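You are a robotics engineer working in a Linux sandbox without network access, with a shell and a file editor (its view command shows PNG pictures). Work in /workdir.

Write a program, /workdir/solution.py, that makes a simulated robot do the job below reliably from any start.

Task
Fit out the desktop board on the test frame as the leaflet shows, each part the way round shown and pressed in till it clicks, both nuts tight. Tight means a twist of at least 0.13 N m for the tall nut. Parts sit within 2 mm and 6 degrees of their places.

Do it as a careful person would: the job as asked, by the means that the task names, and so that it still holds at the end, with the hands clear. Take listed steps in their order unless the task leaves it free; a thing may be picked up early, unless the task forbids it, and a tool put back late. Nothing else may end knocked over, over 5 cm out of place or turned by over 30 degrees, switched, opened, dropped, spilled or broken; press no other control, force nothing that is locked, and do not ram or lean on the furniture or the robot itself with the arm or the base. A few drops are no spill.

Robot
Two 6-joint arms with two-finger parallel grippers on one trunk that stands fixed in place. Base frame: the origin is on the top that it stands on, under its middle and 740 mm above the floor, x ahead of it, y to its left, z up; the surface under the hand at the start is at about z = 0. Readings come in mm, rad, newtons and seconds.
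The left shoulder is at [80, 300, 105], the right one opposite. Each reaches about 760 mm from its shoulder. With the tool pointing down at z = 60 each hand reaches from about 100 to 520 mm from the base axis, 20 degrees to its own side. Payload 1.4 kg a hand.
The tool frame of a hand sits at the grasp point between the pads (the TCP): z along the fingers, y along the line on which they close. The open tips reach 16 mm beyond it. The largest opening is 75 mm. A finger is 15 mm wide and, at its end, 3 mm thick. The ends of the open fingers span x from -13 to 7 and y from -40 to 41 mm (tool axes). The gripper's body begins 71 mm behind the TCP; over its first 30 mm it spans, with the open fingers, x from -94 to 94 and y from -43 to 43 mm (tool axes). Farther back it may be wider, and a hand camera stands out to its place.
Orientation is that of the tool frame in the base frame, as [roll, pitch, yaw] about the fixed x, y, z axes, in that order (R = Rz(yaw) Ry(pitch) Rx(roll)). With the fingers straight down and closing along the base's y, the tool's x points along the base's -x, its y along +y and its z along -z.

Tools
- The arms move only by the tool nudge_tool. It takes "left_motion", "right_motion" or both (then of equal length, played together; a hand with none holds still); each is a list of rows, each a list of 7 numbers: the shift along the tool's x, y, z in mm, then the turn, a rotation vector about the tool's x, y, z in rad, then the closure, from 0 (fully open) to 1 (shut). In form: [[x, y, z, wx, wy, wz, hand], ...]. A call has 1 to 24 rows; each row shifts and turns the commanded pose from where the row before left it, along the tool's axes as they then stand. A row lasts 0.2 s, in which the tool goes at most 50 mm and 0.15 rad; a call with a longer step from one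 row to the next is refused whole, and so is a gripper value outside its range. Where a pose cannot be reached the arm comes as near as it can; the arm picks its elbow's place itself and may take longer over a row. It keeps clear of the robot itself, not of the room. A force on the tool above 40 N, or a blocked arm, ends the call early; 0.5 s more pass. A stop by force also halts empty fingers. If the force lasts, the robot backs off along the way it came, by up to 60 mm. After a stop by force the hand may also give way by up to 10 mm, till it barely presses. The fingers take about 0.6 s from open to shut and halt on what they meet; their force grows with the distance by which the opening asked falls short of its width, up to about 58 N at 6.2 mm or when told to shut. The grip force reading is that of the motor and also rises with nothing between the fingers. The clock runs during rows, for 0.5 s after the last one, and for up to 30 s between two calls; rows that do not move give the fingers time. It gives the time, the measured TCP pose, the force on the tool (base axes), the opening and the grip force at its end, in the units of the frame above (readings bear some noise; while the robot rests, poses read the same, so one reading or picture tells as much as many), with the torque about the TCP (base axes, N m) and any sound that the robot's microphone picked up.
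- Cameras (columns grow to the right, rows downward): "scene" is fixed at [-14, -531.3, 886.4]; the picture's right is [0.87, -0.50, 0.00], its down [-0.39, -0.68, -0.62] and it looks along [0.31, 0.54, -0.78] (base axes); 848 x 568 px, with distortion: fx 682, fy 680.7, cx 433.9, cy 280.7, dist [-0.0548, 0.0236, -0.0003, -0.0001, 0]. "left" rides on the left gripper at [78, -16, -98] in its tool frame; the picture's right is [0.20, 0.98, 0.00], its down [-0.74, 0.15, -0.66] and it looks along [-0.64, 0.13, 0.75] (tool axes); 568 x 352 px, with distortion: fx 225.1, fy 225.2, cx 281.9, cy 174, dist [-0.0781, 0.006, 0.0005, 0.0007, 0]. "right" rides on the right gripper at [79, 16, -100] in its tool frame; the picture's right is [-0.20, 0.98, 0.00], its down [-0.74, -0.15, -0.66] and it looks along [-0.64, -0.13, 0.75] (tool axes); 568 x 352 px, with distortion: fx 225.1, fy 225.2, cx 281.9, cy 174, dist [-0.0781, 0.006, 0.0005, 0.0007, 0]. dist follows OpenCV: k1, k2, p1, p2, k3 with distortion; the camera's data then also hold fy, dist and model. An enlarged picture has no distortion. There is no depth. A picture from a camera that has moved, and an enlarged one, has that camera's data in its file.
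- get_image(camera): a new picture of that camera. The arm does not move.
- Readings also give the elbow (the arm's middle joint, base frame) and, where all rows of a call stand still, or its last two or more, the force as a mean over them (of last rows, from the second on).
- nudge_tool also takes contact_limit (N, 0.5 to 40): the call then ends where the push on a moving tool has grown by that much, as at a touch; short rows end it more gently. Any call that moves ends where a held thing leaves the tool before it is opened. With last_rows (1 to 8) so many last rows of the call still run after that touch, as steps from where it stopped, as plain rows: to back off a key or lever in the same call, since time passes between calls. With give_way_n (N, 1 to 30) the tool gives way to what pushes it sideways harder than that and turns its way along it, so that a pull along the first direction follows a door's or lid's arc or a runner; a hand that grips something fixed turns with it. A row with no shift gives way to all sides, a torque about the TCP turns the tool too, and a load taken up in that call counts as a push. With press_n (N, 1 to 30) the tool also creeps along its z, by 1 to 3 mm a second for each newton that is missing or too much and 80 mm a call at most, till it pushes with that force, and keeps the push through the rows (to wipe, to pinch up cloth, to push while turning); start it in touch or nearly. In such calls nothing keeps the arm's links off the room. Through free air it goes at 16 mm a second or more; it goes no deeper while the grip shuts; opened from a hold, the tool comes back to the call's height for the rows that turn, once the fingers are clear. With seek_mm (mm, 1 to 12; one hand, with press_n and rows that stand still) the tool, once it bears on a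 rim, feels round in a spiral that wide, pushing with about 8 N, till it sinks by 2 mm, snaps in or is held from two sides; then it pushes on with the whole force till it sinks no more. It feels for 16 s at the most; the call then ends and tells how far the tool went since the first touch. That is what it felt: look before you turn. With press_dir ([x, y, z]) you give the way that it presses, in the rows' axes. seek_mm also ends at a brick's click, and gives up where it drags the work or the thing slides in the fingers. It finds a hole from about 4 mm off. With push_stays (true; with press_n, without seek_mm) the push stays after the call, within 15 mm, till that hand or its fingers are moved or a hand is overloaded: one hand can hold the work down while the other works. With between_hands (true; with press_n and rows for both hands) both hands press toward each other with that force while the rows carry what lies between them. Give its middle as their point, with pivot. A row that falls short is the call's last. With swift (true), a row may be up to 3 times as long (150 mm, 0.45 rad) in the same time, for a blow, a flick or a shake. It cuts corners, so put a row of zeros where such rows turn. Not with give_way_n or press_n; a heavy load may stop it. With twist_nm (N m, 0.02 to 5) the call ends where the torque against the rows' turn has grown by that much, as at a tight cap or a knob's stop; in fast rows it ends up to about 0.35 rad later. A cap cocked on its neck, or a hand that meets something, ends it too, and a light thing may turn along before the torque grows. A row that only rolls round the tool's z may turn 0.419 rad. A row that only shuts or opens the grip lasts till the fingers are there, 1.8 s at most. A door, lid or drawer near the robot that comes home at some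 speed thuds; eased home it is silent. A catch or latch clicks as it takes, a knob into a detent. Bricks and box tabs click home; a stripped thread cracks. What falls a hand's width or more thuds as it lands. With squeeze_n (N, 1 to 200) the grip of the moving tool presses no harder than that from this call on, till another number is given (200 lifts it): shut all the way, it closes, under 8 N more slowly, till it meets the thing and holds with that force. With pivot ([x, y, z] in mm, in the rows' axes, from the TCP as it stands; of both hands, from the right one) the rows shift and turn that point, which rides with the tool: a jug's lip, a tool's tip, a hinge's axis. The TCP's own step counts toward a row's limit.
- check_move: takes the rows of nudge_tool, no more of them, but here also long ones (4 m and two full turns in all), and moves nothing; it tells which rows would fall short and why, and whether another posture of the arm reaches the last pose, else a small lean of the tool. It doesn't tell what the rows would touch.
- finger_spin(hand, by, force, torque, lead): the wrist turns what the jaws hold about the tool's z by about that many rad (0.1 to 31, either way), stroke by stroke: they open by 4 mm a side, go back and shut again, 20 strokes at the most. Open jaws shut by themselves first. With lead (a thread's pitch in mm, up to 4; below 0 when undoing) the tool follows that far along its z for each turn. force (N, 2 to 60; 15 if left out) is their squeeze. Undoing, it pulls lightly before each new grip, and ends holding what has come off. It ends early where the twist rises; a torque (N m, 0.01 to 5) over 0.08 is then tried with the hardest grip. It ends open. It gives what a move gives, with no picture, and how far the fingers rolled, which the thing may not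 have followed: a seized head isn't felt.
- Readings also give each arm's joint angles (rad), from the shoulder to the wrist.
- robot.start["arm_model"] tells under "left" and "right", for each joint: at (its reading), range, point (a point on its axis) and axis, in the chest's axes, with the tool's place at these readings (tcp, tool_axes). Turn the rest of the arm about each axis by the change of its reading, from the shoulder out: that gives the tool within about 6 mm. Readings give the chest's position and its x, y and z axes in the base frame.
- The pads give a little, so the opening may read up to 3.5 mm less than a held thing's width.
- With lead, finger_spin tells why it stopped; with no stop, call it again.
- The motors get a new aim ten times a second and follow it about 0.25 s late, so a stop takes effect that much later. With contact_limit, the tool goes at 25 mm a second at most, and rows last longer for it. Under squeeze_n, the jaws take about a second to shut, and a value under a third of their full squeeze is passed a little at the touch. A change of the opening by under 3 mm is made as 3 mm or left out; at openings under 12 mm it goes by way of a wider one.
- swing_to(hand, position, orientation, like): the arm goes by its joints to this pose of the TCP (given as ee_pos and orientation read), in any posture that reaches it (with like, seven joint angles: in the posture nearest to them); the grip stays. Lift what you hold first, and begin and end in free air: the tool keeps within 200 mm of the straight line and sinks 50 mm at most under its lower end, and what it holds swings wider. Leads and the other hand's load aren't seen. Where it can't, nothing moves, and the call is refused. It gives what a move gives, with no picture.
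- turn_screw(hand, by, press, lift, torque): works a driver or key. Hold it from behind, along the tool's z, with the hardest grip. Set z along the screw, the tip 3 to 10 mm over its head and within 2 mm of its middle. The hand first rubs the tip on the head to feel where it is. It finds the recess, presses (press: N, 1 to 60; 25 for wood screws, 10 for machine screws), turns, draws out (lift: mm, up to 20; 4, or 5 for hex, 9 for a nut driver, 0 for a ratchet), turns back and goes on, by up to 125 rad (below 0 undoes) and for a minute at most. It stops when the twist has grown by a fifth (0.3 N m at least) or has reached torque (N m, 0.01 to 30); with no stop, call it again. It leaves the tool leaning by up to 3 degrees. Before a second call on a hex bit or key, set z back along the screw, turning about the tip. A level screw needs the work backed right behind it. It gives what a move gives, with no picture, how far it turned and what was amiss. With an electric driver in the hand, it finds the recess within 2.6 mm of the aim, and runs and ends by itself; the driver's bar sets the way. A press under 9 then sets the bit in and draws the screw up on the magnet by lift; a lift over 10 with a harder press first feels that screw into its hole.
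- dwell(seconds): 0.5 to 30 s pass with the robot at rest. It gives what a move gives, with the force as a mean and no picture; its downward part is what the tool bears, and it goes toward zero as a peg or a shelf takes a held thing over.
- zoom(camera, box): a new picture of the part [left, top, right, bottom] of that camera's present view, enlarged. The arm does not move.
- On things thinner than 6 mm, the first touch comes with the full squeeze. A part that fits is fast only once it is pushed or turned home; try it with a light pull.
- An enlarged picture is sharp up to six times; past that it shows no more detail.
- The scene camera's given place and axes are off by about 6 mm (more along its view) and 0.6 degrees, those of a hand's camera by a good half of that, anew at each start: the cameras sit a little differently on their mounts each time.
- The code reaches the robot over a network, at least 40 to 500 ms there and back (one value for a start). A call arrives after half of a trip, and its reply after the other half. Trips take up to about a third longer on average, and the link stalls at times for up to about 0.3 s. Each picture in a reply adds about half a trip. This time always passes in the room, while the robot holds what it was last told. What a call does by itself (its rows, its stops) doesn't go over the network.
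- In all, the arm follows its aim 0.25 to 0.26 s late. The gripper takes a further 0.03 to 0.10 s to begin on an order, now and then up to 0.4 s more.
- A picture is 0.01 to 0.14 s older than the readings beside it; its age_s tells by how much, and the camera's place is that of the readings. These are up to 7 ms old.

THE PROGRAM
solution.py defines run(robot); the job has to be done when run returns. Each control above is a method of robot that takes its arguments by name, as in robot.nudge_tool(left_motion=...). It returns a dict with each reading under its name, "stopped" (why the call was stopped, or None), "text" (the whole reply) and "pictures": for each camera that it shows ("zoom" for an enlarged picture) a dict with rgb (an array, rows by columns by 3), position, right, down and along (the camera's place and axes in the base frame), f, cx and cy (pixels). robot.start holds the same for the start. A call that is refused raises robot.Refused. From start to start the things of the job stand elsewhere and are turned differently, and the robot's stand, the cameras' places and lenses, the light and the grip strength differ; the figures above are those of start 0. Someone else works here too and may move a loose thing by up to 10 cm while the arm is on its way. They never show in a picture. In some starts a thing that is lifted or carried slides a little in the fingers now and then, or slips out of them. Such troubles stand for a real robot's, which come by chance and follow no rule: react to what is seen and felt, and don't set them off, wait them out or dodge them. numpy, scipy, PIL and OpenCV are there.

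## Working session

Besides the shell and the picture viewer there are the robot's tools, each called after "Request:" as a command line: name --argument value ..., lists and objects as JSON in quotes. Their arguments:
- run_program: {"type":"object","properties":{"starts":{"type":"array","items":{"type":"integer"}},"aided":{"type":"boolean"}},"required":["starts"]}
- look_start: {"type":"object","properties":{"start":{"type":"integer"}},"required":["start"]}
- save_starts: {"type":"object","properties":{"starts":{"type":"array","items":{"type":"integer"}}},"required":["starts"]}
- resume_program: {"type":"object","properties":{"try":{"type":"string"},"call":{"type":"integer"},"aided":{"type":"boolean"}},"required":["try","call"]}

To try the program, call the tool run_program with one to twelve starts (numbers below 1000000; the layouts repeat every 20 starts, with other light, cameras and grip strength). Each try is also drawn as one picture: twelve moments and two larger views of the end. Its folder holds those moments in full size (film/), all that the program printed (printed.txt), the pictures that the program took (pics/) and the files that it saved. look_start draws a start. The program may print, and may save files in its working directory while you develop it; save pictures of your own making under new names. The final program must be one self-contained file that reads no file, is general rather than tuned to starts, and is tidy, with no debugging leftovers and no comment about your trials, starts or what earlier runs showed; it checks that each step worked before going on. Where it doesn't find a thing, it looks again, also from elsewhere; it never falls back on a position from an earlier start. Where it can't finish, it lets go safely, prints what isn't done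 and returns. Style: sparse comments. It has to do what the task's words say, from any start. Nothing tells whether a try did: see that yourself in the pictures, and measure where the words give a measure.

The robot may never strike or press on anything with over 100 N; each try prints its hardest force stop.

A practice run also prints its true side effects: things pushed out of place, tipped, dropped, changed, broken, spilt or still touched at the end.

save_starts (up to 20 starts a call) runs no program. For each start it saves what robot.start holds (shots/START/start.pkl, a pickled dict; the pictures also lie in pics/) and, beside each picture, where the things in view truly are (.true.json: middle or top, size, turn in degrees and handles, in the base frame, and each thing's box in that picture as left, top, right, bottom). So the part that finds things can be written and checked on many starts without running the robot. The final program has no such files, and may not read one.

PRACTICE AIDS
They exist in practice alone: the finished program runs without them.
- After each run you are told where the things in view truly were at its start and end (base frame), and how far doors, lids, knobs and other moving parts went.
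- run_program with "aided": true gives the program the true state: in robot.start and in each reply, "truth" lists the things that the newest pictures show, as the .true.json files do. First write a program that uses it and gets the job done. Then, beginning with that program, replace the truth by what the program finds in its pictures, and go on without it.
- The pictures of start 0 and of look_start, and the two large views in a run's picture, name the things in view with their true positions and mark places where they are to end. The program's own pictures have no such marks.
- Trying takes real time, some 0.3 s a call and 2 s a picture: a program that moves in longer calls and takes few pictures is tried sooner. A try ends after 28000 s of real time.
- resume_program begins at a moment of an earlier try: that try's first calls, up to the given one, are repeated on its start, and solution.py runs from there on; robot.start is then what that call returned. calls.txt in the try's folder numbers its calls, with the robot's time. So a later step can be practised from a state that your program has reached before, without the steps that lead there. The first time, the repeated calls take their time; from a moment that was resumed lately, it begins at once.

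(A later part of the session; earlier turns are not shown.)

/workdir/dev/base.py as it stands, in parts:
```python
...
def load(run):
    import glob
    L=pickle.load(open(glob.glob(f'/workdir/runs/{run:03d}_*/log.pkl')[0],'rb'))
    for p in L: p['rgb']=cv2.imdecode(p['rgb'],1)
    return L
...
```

```bash
cd /workdir; cat src/a_geom.py src/c_vision.py
```

```text
"""Fits out the desktop board: model-based vision, self-calibration, planned grips and felt presses."""
import itertools

import cv2
import numpy as np
from scipy.spatial import ConvexHull
from scipy.spatial.transform import Rotation

PI = np.pi
EX, EY, EZ = np.eye(3)


# ---------------------------------------------------------------- geometry

def rx(a):
    c, s = np.cos(a), np.sin(a)
    return np.array([[1, 0, 0], [0, c, -s], [0, s, c]])


def ry(a):
    c, s = np.cos(a), np.sin(a)
    return np.array([[c, 0, s], [0, 1, 0], [-s, 0, c]])


def rz(a):
    c, s = np.cos(a), np.sin(a)
    return np.array([[c, -s, 0], [s, c, 0], [0, 0, 1]])


def pose(R=None, p=(0, 0, 0)):
    T = np.eye(4)
    if R is not None:
        T[:3, :3] = R
    T[:3, 3] = p
    return T


def shift(*p):
    return pose(None, p[0] if len(p) == 1 else p)


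def inv(T):
    return pose(T[:3, :3].T, -T[:3, :3].T @ T[:3, 3])


def app(T, P):
    return np.asarray(P, float) @ T[:3, :3].T + T[:3, 3]


def rmat(v):
    return cv2.Rodrigues(np.array(v, float))[0]


def rvec(R):
    s = np.array([R[2, 1] - R[1, 2], R[0, 2] - R[2, 0], R[1, 0] - R[0, 1]]) / 2
    c, n = (R[0, 0] + R[1, 1] + R[2, 2] - 1) / 2, np.linalg.norm(s)
    if c < -0.9:
        return Rotation.from_matrix(R[:3, :3]).as_rotvec()
    return s * np.arctan2(n, c) / n if n > 1e-12 else s


def step(x):
    return pose(rmat(x[3:6]), x[:3])


def twist(T):
    return np.r_[T[:3, 3], rvec(T)]


def norm(v):
    return float(np.linalg.norm(v))


def unit(v):
    return np.asarray(v, float) / max(norm(v), 1e-12)


def angle(a, b):
    return float(np.arccos(np.clip(unit(a) @ unit(b), -1, 1)))


def swing(a, b):
    """The shortest turn that takes direction a to b."""
    axis = np.cross(a, b)
    if norm(axis) < 1e-9:
        axis = np.cross(a, EX if abs(unit(a)[0]) < 0.9 else EY)
    return rmat(unit(axis) * angle(a, b))


def turned(T, R, about):
    """Pose T turned by R (outer axes) about an outer point."""
    return pose(R, about - R @ about) @ T


def gap(A, B):
    return norm(A[:3, 3] - B[:3, 3]), norm(rvec(inv(A) @ B))


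def blend(A, B, t):
    return pose(A[:3, :3] @ rmat(t * rvec(inv(A) @ B)), A[:3, 3] + t * (B[:3, 3] - A[:3, 3]))


# ---------------------------------------------------------------- solids

def loft(low, high, colour, top=None, round_=False, faint=False):
    """A convex solid between two polygons. Faint solids hide things but give no edges."""
    return [(np.array(low, float), np.array(high, float), colour, top or colour, round_, faint)]


def prism(outline, a0, a1, colour, axis=2, **style):
    return loft(np.insert(np.array(outline, float), axis, a0, 1), np.insert(np.array(outline, float), axis, a1, 1),
                colour, **style)


def block(x0, x1, y0, y1, z0, z1, colour, **style):
    return prism([(x0, y0), (x1, y0), (x1, y1), (x0, y1)], z0, z1, colour, **style)


def box(x, y, sx, sy, z0, z1, colour, **style):
    return block(x - sx / 2, x + sx / 2, y - sy / 2, y + sy / 2, z0, z1, colour, **style)


def ring(x, y, d, n=20):
    a = np.arange(n) * 2 * PI / n
    return np.c_[x + d / 2 * np.cos(a), y + d / 2 * np.sin(a)]


def rod(x, y, d, z0, z1, colour, n=20, **style):
    return prism(ring(x, y, d, n), z0, z1, colour, round_=n > 8, **style)


def rounded(x, y, sx, sy, r):
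    return [(x + np.sign(np.cos(a)) * (sx / 2 - r) + r * np.cos(a + d),
             y + np.sign(np.sin(a)) * (sy / 2 - r) + r * np.sin(a + d))
            for a in PI / 4 + np.arange(4) * PI / 2 for d in np.linspace(-PI / 4, PI / 4, 4)]


def wall(axis, a0, a1, inner, outer, z0, z1, bevel, colour, **style):
    """A wall along x (axis 0) or y, bevelled at the top of its inner side."""
    s = np.sign(outer - inner)
    return prism([(inner, z0), (outer, z0), (outer, z1), (inner + s * bevel, z1), (inner, z1 - bevel)],
                 a0, a1, colour, axis, **style)


def pocket(x, y, sx, sy, ix, iy, z0, z1, bevel, colour, **style):
    return sum((wall(0, x - sx / 2, x + sx / 2, y + s * iy / 2, y + s * sy / 2, z0, z1, bevel, colour, **style)
                + wall(1, y - sy / 2, y + sy / 2, x + s * ix / 2, x + s * sx / 2, z0, z1, bevel, colour, **style)
                for s in (-1, 1)), [])


class Shape:
    """A union of convex solids, with its faces and edges."""

    def __init__(self, solids):
        V, N, D, colours, E, faces, smooth, self.spans = [], [], [], [], [], [], [], []
        v0 = f0 = 0
        for low, high, colour, top, round_, faint in solids:
            n, P = len(low), np.vstack([low, high])
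            i, j = np.arange(n), (np.arange(n) + 1) % n
            normals = np.vstack([np.cross(high[j] - low[i], high[i] - low[j]),
                                 np.cross(low[n // 3] - low[0], low[2 * n // 3] - low[0]),
                                 np.cross(high[n // 3] - high[0], high[2 * n // 3] - high[0])])
            points = np.vstack([(low[i] + low[j] + high[i] + high[j]) / 4, low.mean(0), high.mean(0)])
            normals *= np.sign(np.sum(normals * (points - P.mean(0)), 1))[:, None]
            normals /= np.maximum(np.linalg.norm(normals, axis=1), 1e-12)[:, None]
            V.append(P)
            N.append(normals)
            D.append(np.sum(normals * points, 1))
            colours += [colour] * (n + 1) + [top]
            if not faint:
                E.append(v0 + np.vstack([np.c_[i, j], np.c_[i, j] + n, np.c_[j, j + n]]))
                faces.append(f0 + np.vstack([np.c_[i, 0 * i + n], np.c_[i, 0 * i + n + 1], np.c_[i, j]]))
                smooth += [False] * (2 * n) + [round_] * n
            self.spans.append((v0, v0 + 2 * n, f0, f0 + n + 2))
            v0, f0 = v0 + 2 * n, f0 + n + 2
        self.V, self.N, self.D = np.vstack(V), np.vstack(N), np.concatenate(D)
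        self.colours = np.array(colours, float)
        self.E = np.vstack(E) if E else np.zeros((0, 2), int)
        self.faces = np.vstack(faces) if E else np.zeros((0, 2), int)
        self.smooth = np.array(smooth, bool)
        self.starts = np.array([s[0] for s in self.spans])
        self.low, self.high = self.V.min(0), self.V.max(0)
        self.centre, self.radius = (self.low + self.high) / 2, norm(self.high - self.low) / 2


# ---------------------------------------------------------------- vision

class View:
    """An undistorted picture with the camera's pose C."""

    def __init__(self, picture, C):
        rgb, self.f, self.c = picture["rgb"], float(picture["f"]), np.array([picture["cx"], picture["cy"]], float)
        if picture.get("dist") is not None:
            K = np.array([[self.f, 0, self.c[0]], [0, picture["fy"], self.c[1]], [0, 0, 1]])
            square = K.copy()
            square[1, 1] = self.f
            rgb = cv2.undistort(np.ascontiguousarray(rgb), K, np.array(picture["dist"], float), None, square)
        self.rgb = cv2.GaussianBlur(rgb.astype(np.float32) / 255, (0, 0), 0.7)
        self.size = np.array(rgb.shape[1::-1], float)
        self.C = C

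    def pixels(self, P):
        return P[..., :2] / np.maximum(P[..., 2:], 1.0) * self.f + self.c

    def project(self, P):
        return self.pixels(app(inv(self.C), P))

    def inside(self, uv, margin=0.0):
        return np.all((uv >= margin) & (uv <= self.size - 1 - margin), -1)

    def read(self, uv):
        uv = np.asarray(uv, np.float32)
        flat = uv.reshape(-1, 2)
        padded = np.resize(flat, (len(flat) // 512 + 1, 512, 2))
        out = cv2.remap(self.rgb, padded, None, cv2.INTER_LINEAR, borderMode=cv2.BORDER_REPLICATE)
        return out.reshape(-1, 3)[:len(flat)].reshape(*uv.shape[:-1], 3)

    def cast(self, uv, scene):
        """For each pixel the depth, the index in the scene, the colour and the normal of what it shows."""
        rays = np.c_[(uv - self.c) / self.f, np.ones(len(uv))]
        depth, which = np.full(len(uv), 1e5), np.full(len(uv), -1)
        colour, normal = np.full((len(uv), 3), np.nan), np.zeros((len(uv), 3))
        if not len(uv):
            return depth, which, colour, normal
        first, last = uv.min(0), uv.max(0)
        for k, (shape, T) in enumerate(scene):
            M = inv(self.C) @ T
            P = app(M, shape.V)
            corners = self.pixels(P)
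            low, high = np.minimum.reduceat(corners, shape.starts), np.maximum.reduceat(corners, shape.starts)
            shown = np.all((low <= last) & (high >= first), 1) & (np.maximum.reduceat(P[:, 2], shape.starts) > 1)
            N = shape.N @ M[:3, :3].T
            D = shape.D + N @ M[:3, 3]
            for s in np.flatnonzero(shown):
                f0, f1 = shape.spans[s][2:]
                i = np.flatnonzero((uv[:, 0] >= low[s, 0]) & (uv[:, 0] <= high[s, 0])
                                   & (uv[:, 1] >= low[s, 1]) & (uv[:, 1] <= high[s, 1]))
                if not len(i):
                    continue
                slope = rays[i] @ N[f0:f1].T
                t = D[f0:f1] / np.where(slope == 0, 1e-12, slope)
                entry = np.where(slope < 0, t, -1e9)
                face, near = entry.argmax(1), entry.max(1)
                hit = (near <= np.where(slope >= 0, t, 1e9).min(1)) & (near > 0) & (near < depth[i] + 1e-4)
                i, face = i[hit], face[hit] + f0
                depth[i], which[i], colour[i] = near[hit], k, shape.colours[face]
                normal[i] = shape.N[face] @ T[:3, :3].T
        return depth, which, colour * (0.68 + 0.32 * normal[:, 2:]), normal


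class Edges:
    """Points on the visible edges of the first thing in a scene, and the picture's edges near them."""

    def __init__(self, view, scene, spacing=5.0, most=900):
        shape, T = scene[0]
        self.view, M = view, inv(view.C) @ T
        front = (shape.N @ inv(M)[:3, 3] > shape.D)[shape.faces].sum(1)
        P = app(M, shape.V)
        e = np.flatnonzero((front > 0) & ~(shape.smooth & (front == 2)) & (P[shape.E, 2].min(1) > 20))
        ends = view.pixels(P)[shape.E[e]]
        run = ends[:, 1] - ends[:, 0]
        length = np.linalg.norm(run, axis=1)
        count = np.minimum(length / spacing + np.arange(len(e)) * 0.618 % 1, 600).astype(int)
        k = np.repeat(np.arange(len(e)), count)
        t = (np.arange(len(k)) - np.repeat(np.cumsum(count) - count, count) + 0.5) / count[k]
        ab = shape.E[e[k]]
        X = shape.V[ab[:, 0]] * (1 - t[:, None]) + shape.V[ab[:, 1]] * t[:, None]
        Q = app(M, X)
        uv, n = view.pixels(Q), run[k][:, ::-1] * [1, -1] / length[k, None]
        i = np.flatnonzero(view.inside(uv, 4))
        if len(i) > 2 * most:
            i = i[np.linspace(0, len(i) - 1, 2 * most).astype(int)]
        m = len(i)
        depth, which, colour, normal = view.cast(np.vstack([uv[i], uv[i] + 1.2 * n[i], uv[i] - 1.2 * n[i]]), scene)
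        z, a, b = Q[i, 2], slice(m, 2 * m), slice(2 * m, 3 * m)
        contrast = colour[a] - colour[b]
        strength = np.nan_to_num(np.linalg.norm(contrast, axis=1), nan=0.25)
        crease = np.sum(normal[a] * normal[b], 1) < 0.85
        jump = abs(depth[a] - depth[b]) > 2.5
        covered = ((which[a] > 0) & (depth[a] < z - 2)) | ((which[b] > 0) & (depth[b] < z - 2))
        keep = (depth[:m] > z - 0.15) & ~covered & ((which[a] == 0) | (which[b] == 0))
        keep &= (strength > 0.03) | crease | jump
        i = i[keep]
        self.X, self.uv, self.n, self.ends, self.t = X[i], uv[i], n[i], ab[i], t[i]
        self.sides, self.contrast = (colour[a][keep], colour[b][keep]), np.nan_to_num(contrast[keep])
        self.outline = (which[a] != which[b])[keep]
        self.weight = np.clip(0.25 + 2.5 * strength[keep], 0, 1)
        self.scale = view.f / max(float(np.median(z)) if m else 1e3, 1.0)

    def rate(self, g, i=slice(None)):
        """How well colour gradients g (points by candidates by 3) pass for these edges, from 0 to 1."""
        size = np.linalg.norm(g, axis=-1) + 1e-6
        want = np.linalg.norm(self.contrast[i], axis=1)[:, None] + 1e-6
        agree = np.einsum("ikc,ic->ik", g, self.contrast[i]) / size / want
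        sure = np.clip((want - 0.1) / 0.3, 0, 0.9)
        return size / (size + 0.03 + 0.08 * want) * (1 - sure + sure * np.clip(agree, 0, 1))

    def search(self, reach):
        reach = int(np.clip(np.ceil(reach), 3, 80))
        s = np.arange(-reach - 2, reach + 3.0)
        line, along = self.uv[:, None] + s[:, None] * self.n[:, None], self.n[:, None, ::-1] * [1.3, -1.3]
        profile = (self.view.read(line - along) + self.view.read(line) + self.view.read(line + along)) / 3
        g = profile[:, 2:] - profile[:, :-2]
        size = np.linalg.norm(g, axis=2)
        a, b, c = size[:, :-2], size[:, 1:-1], size[:, 2:]
        score = np.where((b > a) & (b >= c) & (b > 0.018) & self.view.inside(line[:, 2:-2], 1),
                         self.rate(g[:, 1:-1]), 0)
        offset = s[2:-2] + np.clip(0.5 * (a - c) / np.minimum(a - 2 * b + c, -1e-9), -0.5, 0.5)
        best = np.argsort(-score * np.exp(-0.5 * (offset / reach) ** 2), 1)[:, :4]
        self.score = np.take_along_axis(score, best, 1)
        self.aims = np.sum(self.uv * self.n, 1)[:, None] + np.take_along_axis(offset, best, 1)
        return self

    def pull(self, M, blur):
        """Weighted misfits in pixels at the camera-from-thing pose M, and their slopes for a small step of M."""
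        Q = app(M, self.X)
        miss = np.sum(self.view.pixels(Q) * self.n, 1)[:, None] - self.aims
        like = self.score ** 2 * np.exp(-0.5 * (miss / blur) ** 2)
        total = like.sum(1)
        g = np.c_[self.n, -np.sum(self.n * Q[:, :2], 1) / Q[:, 2]] * (self.view.f / Q[:, 2:]) @ M[:3, :3]
        return (np.sum(like * miss, 1) / (total + 1e-12), self.weight * total / (total + 0.04),
                np.c_[g, np.cross(self.X, g)])

    def match(self, M, blur=1.3):
        """The weight of the points that lie on an edge of the picture, and that of all."""
        miss = np.sum(self.view.pixels(app(M, self.X)) * self.n, 1)[:, None] - self.aims
        hit = np.max(np.minimum(self.score / 0.55, 1) * np.exp(-0.5 * (miss / blur) ** 2), 1, initial=0)
        return np.array([hit @ self.weight, self.weight.sum()])

    def slide(self, reach):
        """The shift in the picture, of up to reach pixels, that puts most points on edges."""
        if len(self.X) < 10:
            return np.zeros(2)
        i = np.linspace(0, len(self.X) - 1, min(len(self.X), 260)).astype(int)
        stride = max(1.0, reach / 16)
        grid = np.arange(-reach, reach + 0.1, stride)
        moves = np.stack(np.meshgrid(grid, grid), -1).reshape(-1, 2)
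        at, n = self.uv[i, None] + moves, self.n[i, None] * max(1.0, 0.7 * stride)
        fit = self.rate(self.view.read(at + n) - self.view.read(at - n), i) * self.view.inside(at)
        total = self.weight[i] @ fit ** 2
        return moves[np.argmax(total * (1 - 0.06 * np.sum(moves ** 2, 1) / reach ** 2))]


def solve(edges, relative, sigma, x, blur, centre=0.0):
    """Gauss-Newton: the values x, with a prior spread sigma, for which relative(x) lays the edges on the pictures."""
    sigma = np.asarray(sigma, float)
    for spread in blur:
        now = relative(x)
        moved = [relative(x + 1e-4 * d) for d in np.diag(sigma)]
        H, b = np.eye(len(x)), (x - centre) / sigma
        for k, (e, M) in enumerate(zip(edges, now)):
            if len(e.X):
                back = inv(M)
                D = np.array([back @ m[k] for m in moved])
                chain = np.c_[D[:, :3, 3], D[:, 2, 1], D[:, 0, 2], D[:, 1, 0]].T / 1e-4
                px = max(spread * e.scale, 0.9)
                miss, weight, J = e.pull(M, px)
                J, weight = J @ chain, weight / (1.2 + 0.6 * px) ** 2
                H, b = H + J.T @ (J * weight[:, None]), b + J.T @ (miss * weight)
        x = x - sigma * np.linalg.solve(H, b)
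    return x, np.linalg.inv(H) * np.outer(sigma, sigma)
```

```bash
cd /workdir; cat dev/base.py dev/cad.py; cat dev/params.json
```

```text
import numpy as np, cv2, pickle
from scipy.spatial.transform import Rotation as Rot
np.set_printoptions(precision=2,suppress=True,linewidth=160)
def rx(a): c,s=np.cos(a),np.sin(a); return np.array([[1,0,0],[0,c,-s],[0,s,c]])
def ry(a): c,s=np.cos(a),np.sin(a); return np.array([[c,0,s],[0,1,0],[-s,0,c]])
def rz(a): c,s=np.cos(a),np.sin(a); return np.array([[c,-s,0],[s,c,0],[0,0,1]])
def pose(R=None,p=(0,0,0)):
    T=np.eye(4)
    if R is not None: T[:3,:3]=R
    T[:3,3]=p; return T
def inv(T): return pose(T[:3,:3].T,-T[:3,:3].T@T[:3,3])
def rvec(R): return cv2.Rodrigues(np.ascontiguousarray(R[:3,:3]))[0].ravel()
def rmat(v): return cv2.Rodrigues(np.array(v,float))[0]
def unit(v): v=np.array(v,float); return v/np.linalg.norm(v)
def app(T,P): return np.asarray(P,float)@T[:3,:3].T+T[:3,3]
SIDE={'left':-1,'right':1}
LO=np.array([-2.58,-1.535,0.035,-1.535,0.035,-2.059]); HI=np.array([3.019,2.059,3.054,1.535,3.106,2.059])
FORE=np.hypot(60,245); BEND=np.arctan2(60,245)
def fk(h,q):
    s=SIDE[h]; R=rz(s*q[0]); p=np.array([60,-300.*s,105])+R@[20,0,0]
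    p=p+R@ry(q[1])@[0,0,264]+R@ry(q[1]+q[2])@[-60,0,245]
    R=R@ry(q[1]+q[2]+q[3]); p=p+R@[0,0,74]
    R=R@rx(s*(q[4]-np.pi/2))@rz(s*q[5])
    return pose(R,p+R@[44,0,166.35])
def ik(h,T,margin=0.03):
    s=SIDE[h]; R=T[:3,:3]; w=T[:3,3]-R@[44,0,166.35]-[60,-300.*s,105]
    a=np.arctan2(w[1],w[0]); M=rz(-a)@R
    pitch=np.arctan2(M[0,2],M[2,2])%(2*np.pi)
    M=ry(-pitch)@M; b=np.arctan2(-M[1,2],M[2,2]); c=np.arctan2(-M[0,1],M[0,0])
    r=np.hypot(w[0],w[1])-20-74*np.sin(pitch); z=w[2]-74*np.cos(pitch)
    k=(r*r+z*z-264**2-FORE**2)/(2*264*FORE)
    if abs(k)>1: return None
    e=np.arccos(k); q2=np.arctan2(r,z)-np.arctan2(FORE*np.sin(e),264+FORE*np.cos(e))
    q=np.array([s*a,q2,e+BEND,pitch-q2-e-BEND,s*b+np.pi/2,s*c])
    if (q<LO+margin).any() or (q>HI-margin).any(): return None
    return q
def camT(p): 
    R=np.column_stack([p['right'],p['down'],p['along']]); u,_,v=np.linalg.svd(R); return pose(u@v,p['position'])
class Bot:
    def __init__(s,robot):
        s.r=robot; s.log=[]; s.last=robot.start; s.grip={h:0. for h in SIDE}
        s.mount={}
        for h in SIDE:
            s.grip[h]=float(np.clip(1-s.last[h+'_opening']/75,0,1))
            if h in robot.start['pictures']: s.mount[h]=inv(s.T(h))@camT(robot.start['pictures'][h])
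    def q(s,h): return np.delete(np.array(s.last[h+'_joint angles'],float),2)
    def T(s,h): return pose(Rot.from_euler('xyz',s.last[h+'_orientation']).as_matrix(),s.last[h+'_ee_pos'])
    def rows(s,h,path):
        out=[];A=s.T(h)
        for B in path:
            D=inv(A)@B; out.append([*map(float,D[:3,3]),*map(float,rvec(D)),s.grip[h]]); A=B
        return out
    def play(s,h,rows,**k):
        for i in range(0,len(rows),24):
            s.last=s.r.nudge_tool(**{h+'_motion':rows[i:i+24]},**k)
            if s.last['stopped']: print('stopped',s.last['stopped']); break
        return s.last
    def goq(s,h,q):
        q0=s.q(h); n=1
        while True:
            P=[fk(h,q0+(q-q0)*i/n) for i in range(1,n+1)]
            r=s.rows(h,P); a=np.array(r)
            if np.linalg.norm(a[:,:3],axis=1).max()<40 and np.linalg.norm(a[:,3:6],axis=1).max()<0.14: break
            n+=1
        return s.play(h,r)
    def go(s,h,T):
        q=ik(h,T)
        if q is None: print('no ik',h,T[:3,3]); return None
        return s.goq(h,q)
    def line(s,h,T,step=20,**k):
        A=s.T(h); w=rvec(inv(A)@T); n=int(max(np.linalg.norm(T[:3,3]-A[:3,3])/step,np.linalg.norm(w)/0.12))+1
        return s.play(h,s.rows(h,[pose(A[:3,:3]@rmat(w*i/n),A[:3,3]+(T[:3,3]-A[:3,3])*i/n) for i in range(1,n+1)]),**k)
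    def jaw(s,h,g,**k):
        s.grip[h]=g; return s.play(h,[[0,0,0,0,0,0,g]],**k)
    def pic(s,cam,box=None,tag=''):
        r=s.r.zoom(camera=cam,box=[int(round(b)) for b in box]) if box is not None else s.r.get_image(camera=cam)
        p=dict(r['pictures']['zoom' if box is not None else cam]); p['cam']=cam; p['tag']=tag
        p['q']={h:s.q(h) for h in SIDE}; p['T']={h:s.T(h) for h in SIDE}; p['open']={h:s.last[h+'_opening'] for h in SIDE}
        p['force']={h:s.last[h+'_force'] for h in SIDE};p['torque']={h:s.last[h+'_ft_torque'] for h in SIDE}
        p['truth']=r.get('truth')
        d=dict(p); d['rgb']=cv2.imencode('.png',p['rgb'])[1]; s.log.append(d)
        return p
    def zoom(s,cam,uv,z,tag=''):
        W,H=(848,568) if cam=='scene' else (568,352)
        w,h=W/z/2,H/z/2; u=np.clip(uv[0],w,W-w); v=np.clip(uv[1],h,H-h)
        return s.pic(cam,[u-w,v-h,u+w,v+h],tag)
    def zoomat(s,cam,P,z,tag=''):
        p=s.r.start['pictures'][cam]
        C=camT(p) if cam=='scene' else s.T(cam)@s.mount[cam]
        c=app(inv(C),P); uv=cv2.projectPoints(c[None],np.zeros(3),np.zeros(3),np.array([[p['f'],0,p['cx']],[0,p['fy'],p['cy']],[0,0,1]]),np.array(p['dist'],float))[0].ravel()
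        return s.zoom(cam,uv,z,tag)
    def save(s): pickle.dump(s.log,open('log.pkl','wb'))
def load(run):
    import glob
    L=pickle.load(open(glob.glob(f'/workdir/runs/{run:03d}_*/log.pkl')[0],'rb'))
    for p in L: p['rgb']=cv2.imdecode(p['rgb'],1)
    return L
def down(yaw=0,tilt=0,lean=0): return rz(yaw)@ry(np.pi-tilt)@rx(lean)
OFF0={'left':np.radians([-0.53,0.41,0.79,1.1,-0.21,2.99]),'right':np.radians([0.14,0,-0.16,1.28,-0.26,-0.48])}
CAM0={'left':pose(rmat(np.radians([.11,-.18,-.32])),[1.24,.09,-8.99]),'right':pose(rmat(np.radians([-.22,.1,.21])),[-2.17,3.56,1.31])}
def aim(b,h,P,z,tag='',cal=False):
    C=fk(h,b.q(h)+OFF0[h])@b.mount[h]@CAM0[h] if cal else b.T(h)@b.mount[h]
    c=app(inv(C),P); uv=cv2.projectPoints(c[None],np.zeros(3),np.zeros(3),np.array([[225.1,0,281.9],[0,225.2,174],[0,0,1]]),np.array([-0.0781,0.006,0.0005,0.0007,0]))[0].ravel()
    if c[2]<50 or not(15<uv[0]<553 and 10<uv[1]<200): return None
    return b.zoom(h,uv,z,tag)
def lookpose(b,h,P,R,d,off=(0,-0.35)):
    C=R@b.mount[h][:3,:3]; ray=unit([off[0],off[1],1])
    c=np.array(P)-C@ray*d
    return pose(R,c-R@b.mount[h][:3,3])
def views(b,h,P,n,rng,d=(170,220),zmin=100):
    s=SIDE[h]; L=[]; az=np.arctan2(P[1]+300*s,P[0]-60)
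    while len(L)<300:
        R=rz(az)@ry(np.pi-rng.uniform(-0.7,0.8))@rx(rng.uniform(-.6,.6))@rz(rng.uniform(-1.9,1.9))
        T=lookpose(b,h,P,R,rng.uniform(*d),(rng.uniform(-.3,.3),rng.uniform(-.55,-.25)))
        q=ik(h,T,0.1); C=T@b.mount[h]
        if q is None: continue
        G=app(T,[[0,40,16],[0,-40,16],[-94,43,-71],[-94,-43,-71],[100,0,-90],[-44,0,-240]])
        if G[:,2].min()<zmin-15 or G[:,0].max()>505 or G[:,0].min()<130 or (G[:,1]*s).max()>130: continue
        L.append((unit(C[:3,3]-P),T,q))
    S=[max(L,key=lambda a:a[0][2])]
    while len(S)<n: S.append(max(L,key=lambda a:min(np.linalg.norm(a[0]-c[0]) for c in S)))
    return [a[1] for a in sorted(S,key=lambda a:a[2][5])]
def safego(b,h,T):
    q0=b.q(h); q=ik(h,T); m=(q0+q)/2
    def low(a,c): return min(app(fk(h,a+(c-a)*t),[[0,40,16],[0,-40,16],[-94,43,-71],[-94,-43,-71],[100,0,-90]])[:,2].min() for t in np.linspace(0,1,12))
    if low(q0,q)<80:
        m=m+[0,-.25,0,0,0,0]; b.goq(h,m)
    b.goq(h,q)
import sys,json,os; sys.path.insert(0,'/workdir/dev')
from sol import *
PF='/workdir/dev/params.json'
PAR=json.load(open(PF)) if os.path.exists(PF) else {}
USED=[]
def P(pre,**k):
    out=[]
    for n,v in k.items():
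        n=pre+'.'+n; PAR.setdefault(n,float(v)); USED.append(n); out.append(PAR[n])
    return out
BLUE=(.27,.43,.66); WHITE=(.9,.88,.85); CREAM=(.88,.85,.72); ORANGE=(.9,.6,.2); DARK=(.24,.24,.25); BLACK=(.12,.12,.12); GOLD=(.88,.72,.35)
GREY=(.62,.62,.63); STEEL=(.75,.73,.7); SLATE=(.47,.46,.46); MAT=(.45,.64,.51); PINK=(.9,.68,.72); RED=(.85,.28,.24); GREEN=(.33,.58,.36); YELLOW=(.95,.75,.2); TABLE=(.48,.47,.44); BROWN=(.4,.3,.22)
def board():
    S=prism(rounded(0,0,*P('pcb',sx=170,sy=200),3),-1.6,0,BLUE)
    a,b,z,r=P('tray',sx=200,sy=236,z=-9.6,r=8); S+=prism(rounded(0,0,a,b,r),P('tray',z0=-17)[0],z,GREY)
    x,y,a,h,g,gx=P('cpu',x=8,y=-17.5,s=45,h=3,gold=31,gx=0); S+=box(x,y,a,a,0,h,DARK)+box(x+gx,y,g,g,h,h+.05,GOLD)
    i,l,t,bv=P('cpu',inner=38.4,l=12,top=6,bev=1)
    for u in(-1,1):
        for v in(-1,1):
            S+=wall(0,x+u*(a/2-l),x+u*a/2,y+v*i/2,y+v*a/2,h,t,bv,DARK)+wall(1,y+v*(a/2-l),y+v*a/2,x+u*i/2,x+u*a/2,h,t,bv,DARK)
    a,b,c=P('tri',x=-21.8,y=12.2,l=9); S+=prism([(a,b),(a+c,b),(a,b-c)],0,.05,ORANGE)
    d,w,h,t,sd=P('stud',d=39.3,w=7,h=8,top=20.4,dia=3.8)
    for s in(-1,1): S+=rod(x,y+s*d,w,0,h,STEEL,faint=True)+rod(x,y+s*d,sd,h,t-1.2,STEEL)+loft(np.insert(ring(x,y+s*d,sd,12),2,t-1.2,1),np.insert(ring(x,y+s*d,2.2,12),2,t,1),STEEL,round_=True)
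    x1,x2,y,w,i,h,l,tl,th,tw,bv,tb=P('mem',x1=-45.6,x2=-70.6,y=-19,w=7.5,i=1.8,h=6,l=134,tl=6,th=16,tw=7.5,bev=1,tb=2)
    for x in(x1,x2):
        for s in(-1,1):
            S+=wall(1,y-l/2,y+l/2,x+s*i/2,x+s*w/2,0,h,bv,WHITE)+wall(0,x-tw/2,x+tw/2,y+s*l/2,y+s*(l/2+tl),0,th,tb,CREAM)
        S+=box(x,y,i,l,0,1,DARK,faint=True)
    for n,v,c in(('x16',(7.5,66.2,90,7.8,86,2,10,1),ORANGE),('x1',(37,92,28.3,7.4,24.5,2,10,1),WHITE),('beep',(68.5,26,8,14,4.4,9.4,8,1),CREAM),
                 ('usb',(68.3,-37,9,16,5,12.4,13,1),(.5,.55,.6)),('pow',(30.8,-89.4,57,14,52,9.5,11,1),WHITE)):
        x,y,a,b,i,j,h,bv=P(n,**dict(zip('x y sx sy ix iy h bev'.split(),v))); S+=pocket(x,y,a,b,i,j,0,h,bv,c)+box(x,y,i,j,0,2,DARK,faint=True)
    x,y,a,h=P('chipset',x=-52.3,y=81.7,s=21.5,h=5); S+=box(x,y,a,a,0,h,WHITE)
    x,y,d,a,h=P('choke',x=44.3,y=6.2,d=10,s=8,h=5)
    for k in range(6): S+=box(x,y-k*d,a,a,0,h,SLATE)
    d,h=P('cap',d=6.4,h=9)
    for k,c in enumerate([(50.5,43.3),(40.5,43.3),(70.8,-6),(55.6,-67.2),(45.7,-67.2)]): S+=rod(*P(f'cap{k}',x=c[0],y=c[1]),d,0,h,(.5,.58,.7),12,top=WHITE)
    a,h=P('chip',s=7,h=1)
    for k,c in enumerate([(52.7,17),(27.8,41.3),(-70,85),(70,78.7)]): S+=box(*P(f'chip{k}',x=c[0],y=c[1]),a,a,0,h,DARK)
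    x,y,d,h=P('screw',x=80,y=95,d=5.5,h=1)
    for u in(-1,1):
        for v in(-1,1): S+=rod(u*x,v*y,d,0,h,STEEL,12)
    x,y,a,b=P('mark',x=30.8,y=-79.9,sx=10,sy=3); S+=box(x,y,a,b,0,.05,ORANGE)
    return S
exec(open('/workdir/dev/cad2.py').read()) if os.path.exists('/workdir/dev/cad2.py') else None
def draw(view,scene,scale=1,which=None,C=None):
    im=cv2.resize(np.ascontiguousarray((view.rgb[...,::-1]*255).astype(np.uint8)),None,fx=scale,fy=scale,interpolation=cv2.INTER_CUBIC)
    for k in (range(len(scene)) if which is None else which):
        e=Edges(view,[scene[k]]+scene[:k]+scene[k+1:],spacing=4/scale,most=4000)
        for u in e.uv: cv2.circle(im,tuple(np.round(((u+.5)*scale-.5)).astype(int)),0,(255,0,255) if k%2==0 else (0,255,255),-1)
    return im
def bundle(bodies,cams,pairs,blurs,cam_sig=(3,.02),par_sig=1.0,verbose=True,fixed=()):
    """bodies: name->[builder,T,sigma6,T0]; cams: key->[C,C0]; pairs: (view,camkey,body,[occluder bodies])"""
    init=dict(PAR)
    for blur in blurs:
        shp={};dV={};names=[]
        for f in {b[0] for b in bodies.values()}:
            USED.clear(); shp[f]=Shape(f()); dV[f]={}
            for n in list(dict.fromkeys(USED)):
                init.setdefault(n,PAR[n])
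                if n in fixed: continue
                PAR[n]+=1e-3; dV[f][n]=(np.vstack([np.vstack(s[:2]) for s in f()])-shp[f].V)/1e-3; PAR[n]-=1e-3
                if n not in names: names.append(n)
        ix={n:i for i,n in enumerate(names)}; m=len(names)
        for k in [('c',k) for k in cams]+[('b',k) for k in bodies]: ix[k]=m; m+=6
        H=np.zeros((m,m)); g=np.zeros(m); tot=np.zeros(2)
        for n in names: H[ix[n],ix[n]]=1/par_sig**2; g[ix[n]]=(PAR[n]-init[n])/par_sig**2
        for k,c in cams.items():
            i=ix['c',k]; s=np.repeat(c[2] if len(c)>2 else cam_sig,3); H[i:i+6,i:i+6]+=np.diag(1/s**2); g[i:i+6]+=twist(inv(c[1])@c[0])/s**2
        for k,b in bodies.items():
            i=ix['b',k]; s=np.array(b[2],float); H[i:i+6,i:i+6]+=np.diag(1/s**2); g[i:i+6]+=twist(inv(b[3])@b[1])/s**2
        for v,ck,bk,occ in pairs:
            v.C=cams[ck][0]; f,T=bodies[bk][:2]
            e=Edges(v,[(shp[f],T)]+[(shp[bodies[o][0]],bodies[o][1]) if isinstance(o,str) else o for o in occ if o is not bk],spacing=4,most=1500)
            if len(e.X)<10: continue
            px=max(blur*e.scale,.9); e.search(2.5*px); M=inv(v.C)@T
            miss,w,J=e.pull(M,px); w=w/(1.2+.6*px)**2; tot+=e.match(M)
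            gc=J[:,:3]@M[:3,:3].T; Jc=-np.c_[gc,np.cross(app(M,e.X),gc)]
            Jp=[np.sum(J[:,:3]*(d[e.ends[:,0]]*(1-e.t[:,None])+d[e.ends[:,1]]*e.t[:,None]),1) for d in dV[f].values()]
            A=np.column_stack([J,Jc]+Jp); I=np.r_[ix['b',bk]+np.arange(6),ix['c',ck]+np.arange(6),[ix[n] for n in dV[f]]].astype(int)
            H[np.ix_(I,I)]+=A.T@(A*w[:,None]); g[I]+=A.T@(miss*w)
        d=-np.linalg.solve(H,g)*1.4
        for n in names: PAR[n]+=float(np.clip(d[ix[n]],-1.5*blur,1.5*blur))
        for k,c in cams.items(): c[0]=c[0]@step(d[ix['c',k]:][:6])
        for k,b in bodies.items(): b[1]=b[1]@step(d[ix['b',k]:][:6])
        if verbose: print(blur,round(tot[0]/tot[1],3),end='; ',flush=True)
    sd=np.sqrt(np.diag(np.linalg.inv(H))); last=None
    for n in names:
        a,b=n.split('.')
        if a!=last: print('\n'+a,end=': '); last=a
        print(f'{b}={PAR[n]:.2f}'+('?' if sd[ix[n]]>.15 else ''),end=' ')
    print()
def save(): json.dump(PAR,open(PF,'w'),indent=0)
{
"tray.sx": 199.76904752017174,
"tray.sy": 235.9191493195485,
"tray.z": -10.71225287965084,
"tray.r": 7.365875045718159,
"cpu.x": 8,
"cpu.y": -18,
"cpu.s": 43.752476719053014,
"cpu.h": 4.052597706857465,
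"cpu.gold": 31.058734389317973,
"cpu.gx": 0.009311532062121671,
"cpu.inner": 38.03578257355659,
"cpu.l": 11.813555541952175,
"cpu.top": 6.57115138198326,
"cpu.bev": 1.1968726187244856,
"tri.x": -22.005122323053584,
"tri.y": 12.021740748845785,
"tri.l": 9.19404390013782,
"stud.d": 40.00820569781186,
"stud.w": 7.000000000000001,
"stud.h": 9.076428822857757,
"stud.top": 19.8427666895451,
"stud.dia": 3.9682950050172554,
"mem.x1": -46,
"mem.x2": -70.98807898366196,
"mem.y": -23.99949607727445,
"mem.w": 7.015154570312138,
"mem.i": 1.7473820831700504,
"mem.h": 7.452305787535427,
"mem.l": 133.45448581771913,
"mem.tl": 6.129581335351291,
"mem.th": 17.087210552599075,
"mem.tw": 6.897036234929673,
"mem.bev": 1.2107394622060434,
"mem.tb": 2.7102673829068404,
"x16.x": 8.03046486376693,
"x16.y": 66,
"x16.sx": 89.4397868318578,
"x16.sy": 7.155759428892844,
"x16.ix": 87.30361548384627,
"x16.iy": 1.9517045916636233,
"x16.h": 9.627034513997701,
"x16.bev": 1.1787851708041204,
"x1.x": 38.041458641387,
"x1.y": 92,
"x1.sx": 29.49778659997691,
"x1.sy": 7.159636730427468,
"x1.ix": 24.44449862232866,
"x1.iy": 1.944450258587098,
"x1.h": 9.601604806143722,
"x1.bev": 1.2100551506227324,
"beep.x": 68,
"beep.y": 25.00122047036723,
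"beep.sx": 8.563251520534399,
"beep.sy": 14.489611612573057,
"beep.ix": 5.29444916398398,
"beep.iy": 11.186239960067917,
"beep.h": 9.07563713359855,
"beep.bev": 1.6365989301547679,
"usb.x": 68,
"usb.y": -37.95545220856134,
"usb.sx": 8.581314891981155,
"usb.sy": 16.020378302847977,
"usb.ix": 5.710128072188375,
"usb.iy": 13.08839946996945,
"usb.h": 12.482152033874545,
"usb.bev": 1.4591577031195515,
"pow.x": 29.993546463239706,
"pow.y": -90,
"pow.sx": 55.95785745398227,
"pow.sy": 14.000724890419491,
"pow.ix": 51.30992339873543,
"pow.iy": 9.361540891371314,
"pow.h": 11.064989462004167,
"pow.bev": 1.1389023752960517,
"chipset.x": -51.96068246288137,
"chipset.y": 84,
"chipset.s": 22.003306330958807,
"chipset.h": 4.44517349579735,
"choke.x": 43.975789863584346,
"choke.y": 5.987896521086412,
"choke.d": 9.996425740435498,
"choke.s": 7.589033478517262,
"choke.h": 5.516229642028744,
"cap.d": 6.487200037917225,
"cap.h": 7.543117204904614,
"cap0.x": 51.982885967003355,
"cap0.y": 43.98086292304415,
"cap1.x": 42.00474250355192,
"cap1.y": 44.01926575925988,
"cap2.x": 72.0070808966927,
"cap2.y": -5.9829879231541145,
"cap3.x": 55.995340279844,
"cap3.y": -68.01284614468952,
"cap4.x": 45.99219023480899,
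"cap4.y": -68.00922620886497,
"chip.s": 7.1338522476016415,
"chip.h": 0.7696340656305184,
"chip0.x": 53.22655642935574,
"chip0.y": 16.93993649319364,
"chip1.x": 28.55688748243122,
"chip1.y": 41.58342092888999,
"chip2.x": -69.76178532468947,
"chip2.y": 86.31231630483057,
"chip3.x": 70.72392898842827,
"chip3.y": 79.0588471346,
"screw.x": 80.05627837132542,
"screw.y": 96.02716682129103,
"screw.d": 5.338354006234774,
"screw.h": 0.5815573097104008,
"mark.x": 30.0191735645405,
"mark.y": -80.53292561249383,
"mark.sx": 10.102024801408248,
"mark.sy": 3.078642825781091,
"pcb.sx": 170.03617949312869,
"pcb.sy": 202.06650154010933,
"tray.z0": -18.18049257073892
}
```

View /workdir/start0/pics/000_scene.png

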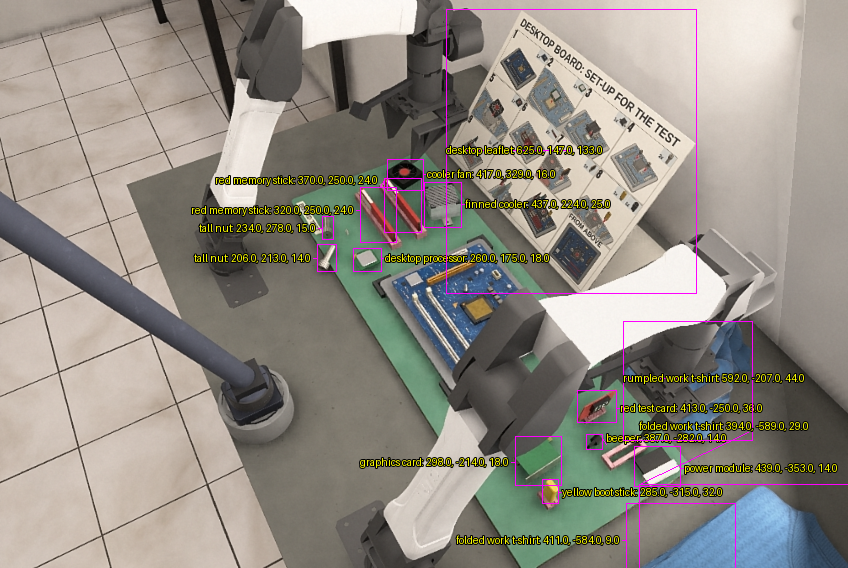

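```bash
cd /workdir; cat dev/fit_board2.py dev/grip0.py dev/show.py dev/mont.py solution.py; python3 -c "
import json
d=json.load(open('shots/0/pics/000_scene.true.json'))
for t in (d if isinstance(d,list) else d.get('things',d)): print(t)
"
```

```text
import sys; sys.path.insert(0,'/workdir/dev')
import base
from cad import *
from mont import mont
import pickle
from scipy.optimize import least_squares
L4=base.load(4); L5=base.load(5); cams=pickle.load(open('dev/cams4.pkl','rb')); B=shift(355,0,29.6)
def calib(items,h):
    Q=[p['q'][h] for p,C in items]; M=inv(base.fk(h,Q[0]))@base.camT(items[0][0])
    M=np.mean([inv(base.fk(h,q))@base.camT(p) for q,(p,C) in zip(Q,items)],0); M=pose(rmat(rvec(M)),M[:3,3])
    model=lambda x,q:step(x[12:18]*[3,3,3,.005,.005,.005])@base.fk(h,q+x[:6]*.03)@M@step(x[6:12]*[4,4,4,.006,.006,.006])
    def f(x): return np.r_[np.concatenate([twist(inv(C)@model(x,q))/[.4,.4,.4,.002,.002,.002] for q,(p,C) in zip(Q,items)]),x]
    r=least_squares(f,np.zeros(18),loss='soft_l1'); x=r.x
    print(h,'off',np.degrees(x[:6]*.03),'cam',x[6:9]*4,'base',x[12:15]*3,np.degrees(x[15:]*.005),'rms',np.sqrt((r.fun[:-18].reshape(-1,6)**2).mean(0))*[.4,.4,.4,.115,.115,.115])
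    return lambda q:model(x,q)
if __name__=='__main__':
    for k,v in {'cpu.x':8,'cpu.y':-18,'stud.d':40,'mem.x1':-46,'x16.y':66,'x1.y':92,'beep.x':68,'usb.x':68,'pow.y':-90,'chipset.y':84,'mem.y':-20.5,'mem.l':134,'mem.tl':5,'mem.th':15,'mem.tb':2,'mem.bev':1,'pow.bev':1,'cpu.bev':1.2,'beep.bev':1,'usb.bev':1,'x16.ix':86,'x1.ix':26}.items(): PAR[k]=v
    for c in cams.values(): c[0][:3,3]=(c[0][:3,3]-B[:3,3])*1.006+B[:3,3]; c[1]=c[0].copy()
    pairs=[(View(L4[k[1]],c[0]),k,'board',[]) for k,c in cams.items()]
    K={h:calib([(L4[k[1]],c[0]) for k,c in cams.items() if L4[k[1]]['cam']==h],h) for h in base.SIDE}
    S=Shape(board())
    for i,p in enumerate(L5):
        t=p['tag'].split('.'); h=p['cam']
        if t[0][-1]!='0' or 'dist' in p: continue
        key=(5,t[0]+'.'+t[1])
        if key not in cams:
            v=View(p,K[h](p['q'][h])); C0=v.C
            for bl in (1.5,.8,.4):
                e=Edges(v,[(S,B)]).search(2.5*bl*v.f/170); C=v.C
                x,_=solve([e],lambda x:[inv(C@step(x))@B],[2,2,2,.01,.01,.01],np.zeros(6),[bl,bl,bl*.7]); v.C=C@step(x)
            m=e.match(inv(v.C)@B); print(key,twist(inv(C0)@v.C)[:3],round(m[0]/m[1],2),end=' '); cams[key]=[v.C,v.C.copy()]
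        pairs.append((View(p,cams[key][0]),key,'board',[]))
    bodies={'board':[board,B,[1e-3]*3+[1e-5]*3,B]}
    bundle(bodies,cams,pairs,[.8,.6,.6,.4,.4,.3,.3,.2,.2,.15,.15],fixed=['cpu.x','cpu.y','x16.y','x1.y','beep.x','usb.x','pow.y','chipset.y','mem.x1']); save()
    pickle.dump(cams,open('dev/cams5.pkl','wb'))
    for h in base.SIDE: calib([(L4[k[1]],c[0]) for k,c in cams.items() if k[0]==4 and L4[k[1]]['cam']==h]+[([p for p in L5 if p['tag']==k[1]][0],c[0]) for k,c in cams.items() if k[0]==5 and k[1].startswith(h)],h)
    S=Shape(board())
    mont([draw(View(L5[i],cams[5,L5[i]['tag'][:-2]][0]),[(S,B)],1) for i in (21,22,29,124,138,139)],'/tmp/a.png',3)
import sys; sys.path.insert(0,'/workdir/dev')
import base,pickle
from cad import *
from fit_board2 import calib,L4,L5
from mont import mont
cams=pickle.load(open('dev/cams5.pkl','rb'))
K={h:calib([(L4[k[1]],c[0]) for k,c in cams.items() if k[0]==4 and L4[k[1]]['cam']==h]+[([p for p in L5 if p['tag']==k[1]][0],c[0]) for k,c in cams.items() if k[0]==5 and k[1].startswith(h)],h) for h in base.SIDE}
L6=base.load(6)
MOUNT={h:inv(base.fk(h,p['q'][h]))@base.camT(p)@shift(c) for h,p,c in (('left',L6[0],[.52,.87,-11.05]),('right',L6[25],[-1.91,4.18,1.02]))}
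def rect(v,T,o,a,b,ra,rb,s,gain=1):
    u,w=np.meshgrid(np.arange(ra[0],ra[1],1/s),np.arange(rb[0],rb[1],1/s))
    im=v.read(v.project(app(T,np.array(o)+u[...,None]*a+w[...,None]*b))); im=np.ascontiguousarray((np.clip(im[...,::-1]**gain,0,1)*255).astype(np.uint8))
    for i in range(int(np.ceil(ra[0]/10))*10,ra[1],10):
        cv2.putText(im,str(i),(int((i-ra[0])*s)-8,10),0,.35,(0,255,255))
        for j in range(int(np.ceil(rb[0]/10))*10,rb[1],10): cv2.circle(im,(int((i-ra[0])*s),int((j-rb[0])*s)),1,(0,0,255),-1); cv2.putText(im,str(j),(0,int((j-rb[0])*s)+4),0,.35,(0,255,255))
    return im
if __name__=='__main__':
    out=[]
    for i,o,a,ra in ((8,[0,-38,0],EX,(-115,35)),(17,[0,0,0],EY,(-75,75)),(11,[0,0,0],EX,(-100,105))):
        p=L6[i]; v=View(p,K['right'](p['q']['right'])); T=K['left'](p['q']['left'])@inv(MOUNT['left']); print(app(inv(T),v.C[:3,3]))
        out.append(rect(v,T,o,a,EZ,ra,(-130,25),4 if i!=11 else 3,.55))
    mont(out,'/tmp/a.png',3)
import sys,re; sys.path.insert(0,'/workdir/dev')
from base import *; from mont import mont
L=load(int(sys.argv[1])); I=[]
for pat in sys.argv[4:]:
    I+=[i for i,p in enumerate(L) if re.fullmatch(pat,p['tag'])]
mont([L[i]['rgb'][...,::-1] for i in I],'/tmp/a.png',int(sys.argv[2]),float(sys.argv[3]),[f"{i} {L[i]['tag']}" for i in I])
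import sys, cv2, numpy as np
def mont(files,out,cols=2,scale=1.0,labels=None):
    ims=[cv2.imread(f) if isinstance(f,str) else f for f in files]
    h=max(i.shape[0] for i in ims); w=max(i.shape[1] for i in ims)
    rows=(len(ims)+cols-1)//cols
    M=np.zeros((rows*h,cols*w,3),np.uint8)
    for k,i in enumerate(ims):
        i=i.copy()
        lab=labels[k] if labels else (files[k].split('/')[-1][:-4] if isinstance(files[k],str) else str(k))
        cv2.putText(i,str(lab),(3,14),0,0.5,(0,0,0),3); cv2.putText(i,str(lab),(3,14),0,0.5,(0,255,255),1)
        M[k//cols*h:k//cols*h+i.shape[0],k%cols*w:k%cols*w+i.shape[1]]=i
    if scale!=1: M=cv2.resize(M,None,fx=scale,fy=scale,interpolation=cv2.INTER_AREA if scale<1 else cv2.INTER_CUBIC)
    cv2.imwrite(out,M)
if __name__=='__main__':
    mont(sys.argv[4:],sys.argv[1],int(sys.argv[2]),float(sys.argv[3]))
import sys,time; sys.path.insert(0,'/workdir/dev')
from base import *
def run(robot):
    b=Bot(robot)
    for h in SIDE: b.line(h,pose(down(0,0.3),[380,-300*SIDE[h],190]))
    for h,o in (('left','right'),('right','left')):
        s=SIDE[h]
        for g in (0,1):
            b.jaw(h,g); b.pic(h,tag=f'own{h}{g}'); b.zoom(h,(284,160),3,f'own{h}{g}z')
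        for g in (0.75,.5,.25):
            b.jaw(h,g); b.zoom(h,(284,190),2,f'own{h}{g}z')
        b.jaw(h,0)
        b.go(o,pose(down(-s*np.pi/2,0.9),[230,s*190,190]))
        for k,yaw in enumerate((0,.8,np.pi/2,2.6)):
            b.go(h,pose(down(s*yaw,0),[250,-s*70,130]))
            for g in ((0,1) if k in (0,2) else (0,)):
                b.jaw(h,g); P=b.T(h)[:3,3]
                b.pic(o,tag=f'{h}{k}.{g}'); aim(b,o,app(b.T(h),[-15,0,-35]),3,f'{h}{k}.{g}z',True)
                b.zoomat('scene',app(b.T(h),[-15,0,-60]),4,f'{h}{k}.{g}s')
            b.jaw(h,0)
        for a in SIDE: b.go(a,pose(down(0,0.3),[330,-300*SIDE[a],190]))
    b.save()
{'name': 'desktop processor', 'centre': [260.0, 175.0, 18.0], 'size': [38.0, 38.0, 4.0], 'yaw': -90.0, 'tilt': 0, 'foot_top_z': [16.0, 20.0], 'box': [353, 248, 381, 271]}
{'name': 'finned cooler', 'centre': [437.0, 224.0, 25.0], 'size': [94.0, 54.0, 34.0], 'yaw': -105.0, 'tilt': 0, 'foot_top_z': [8.0, 42.0], 'box': [424, 182, 461, 227]}
{'name': 'tall nut', 'centre': [234.0, 278.0, 15.0], 'size': [17.0, 17.0, 44.0], 'yaw': 146.0, 'tilt': 85, 'foot_top_z': [2.0, 28.0], 'box': [322, 216, 333, 239]}
{'name': 'tall nut', 'centre': [206.0, 213.0, 14.0], 'size': [17.0, 17.0, 44.0], 'yaw': 144.0, 'tilt': 105, 'foot_top_z': [-3.0, 31.0], 'box': [317, 244, 336, 271]}
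{'name': 'cooler fan', 'centre': [417.0, 329.0, 16.0], 'size': [50.0, 50.0, 15.0], 'yaw': 103.0, 'tilt': 0, 'foot_top_z': [8.0, 23.0], 'box': [387, 159, 423, 190]}
{'name': 'red memory stick', 'centre': [370.0, 250.0, 24.0], 'size': [133.0, 7.0, 32.0], 'yaw': -90.0, 'tilt': 0, 'foot_top_z': [8.0, 40.0], 'box': [384, 178, 421, 232]}
{'name': 'red memory stick', 'centre': [320.0, 250.0, 24.0], 'size': [133.0, 7.0, 32.0], 'yaw': -90.0, 'tilt': 0, 'foot_top_z': [8.0, 40.0], 'box': [360, 187, 396, 242]}
{'name': 'graphics card', 'centre': [298.0, -214.0, 18.0], 'size': [17.0, 141.0, 68.0], 'yaw': -90.0, 'tilt': 90, 'foot_top_z': [2.0, 33.0], 'box': [515, 436, 561, 485]}
{'name': 'red test card', 'centre': [413.0, -250.0, 36.0], 'size': [8.0, 56.0, 56.0], 'yaw': -90.0, 'tilt': 4, 'foot_top_z': [8.0, 64.0], 'box': [577, 390, 616, 422]}
{'name': 'power module', 'centre': [439.0, -353.0, 14.0], 'size': [11.0, 52.0, 38.0], 'yaw': -85.0, 'tilt': 90, 'foot_top_z': [8.0, 19.0], 'box': [634, 446, 680, 486]}
{'name': 'beeper', 'centre': [387.0, -282.0, 14.0], 'size': [12.0, 12.0, 23.0], 'yaw': -78.0, 'tilt': 90, 'foot_top_z': [7.0, 21.0], 'box': [586, 434, 602, 449]}
{'name': 'yellow boot stick', 'centre': [285.0, -315.0, 32.0], 'size': [18.0, 9.0, 48.0], 'yaw': -90.0, 'tilt': 0, 'foot_top_z': [8.0, 56.0], 'box': [542, 479, 558, 503]}
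{'name': 'rumpled work t-shirt', 'centre': [592.0, -207.0, 44.0], 'corners': [[502.0, -136.0, 3.0], [527.0, -355.0, 7.0], [677.0, -308.0, 2.0], [655.0, -132.0, 61.0]], 'top_z': 144.0, 'own_corners': [[498.0, -215.0, 3.0], [602.0, -189.0, 2.0], [511.0, -336.0, 12.0], [523.0, -148.0, 1.0]], 'lies_open': 0.12, 'neck': [702.0, -239.0, 5.0], 'box': [623, 321, 752, 440]}
{'name': 'desktop leaflet', 'centre': [625.0, 147.0, 133.0], 'size': [420.0, 193.0, 265.0], 'yaw': -89.0, 'tilt': 0, 'foot_top_z': [0.0, 265.0], 'box': [446, 9, 696, 293]}
{'name': 'folded work t-shirt', 'centre': [394.0, -589.0, 29.0], 'size': [286.0, 372.0, 20.0], 'yaw': -89.0, 'tilt': 0, 'foot_top_z': [20.0, 39.0], 'box': [639, 484, 858, 577]}
{'name': 'folded work t-shirt', 'centre': [411.0, -584.0, 9.0], 'size': [286.0, 372.0, 20.0], 'yaw': -91.0, 'tilt': 0, 'foot_top_z': [-4.0, 22.0], 'box': [626, 503, 735, 577]}
```

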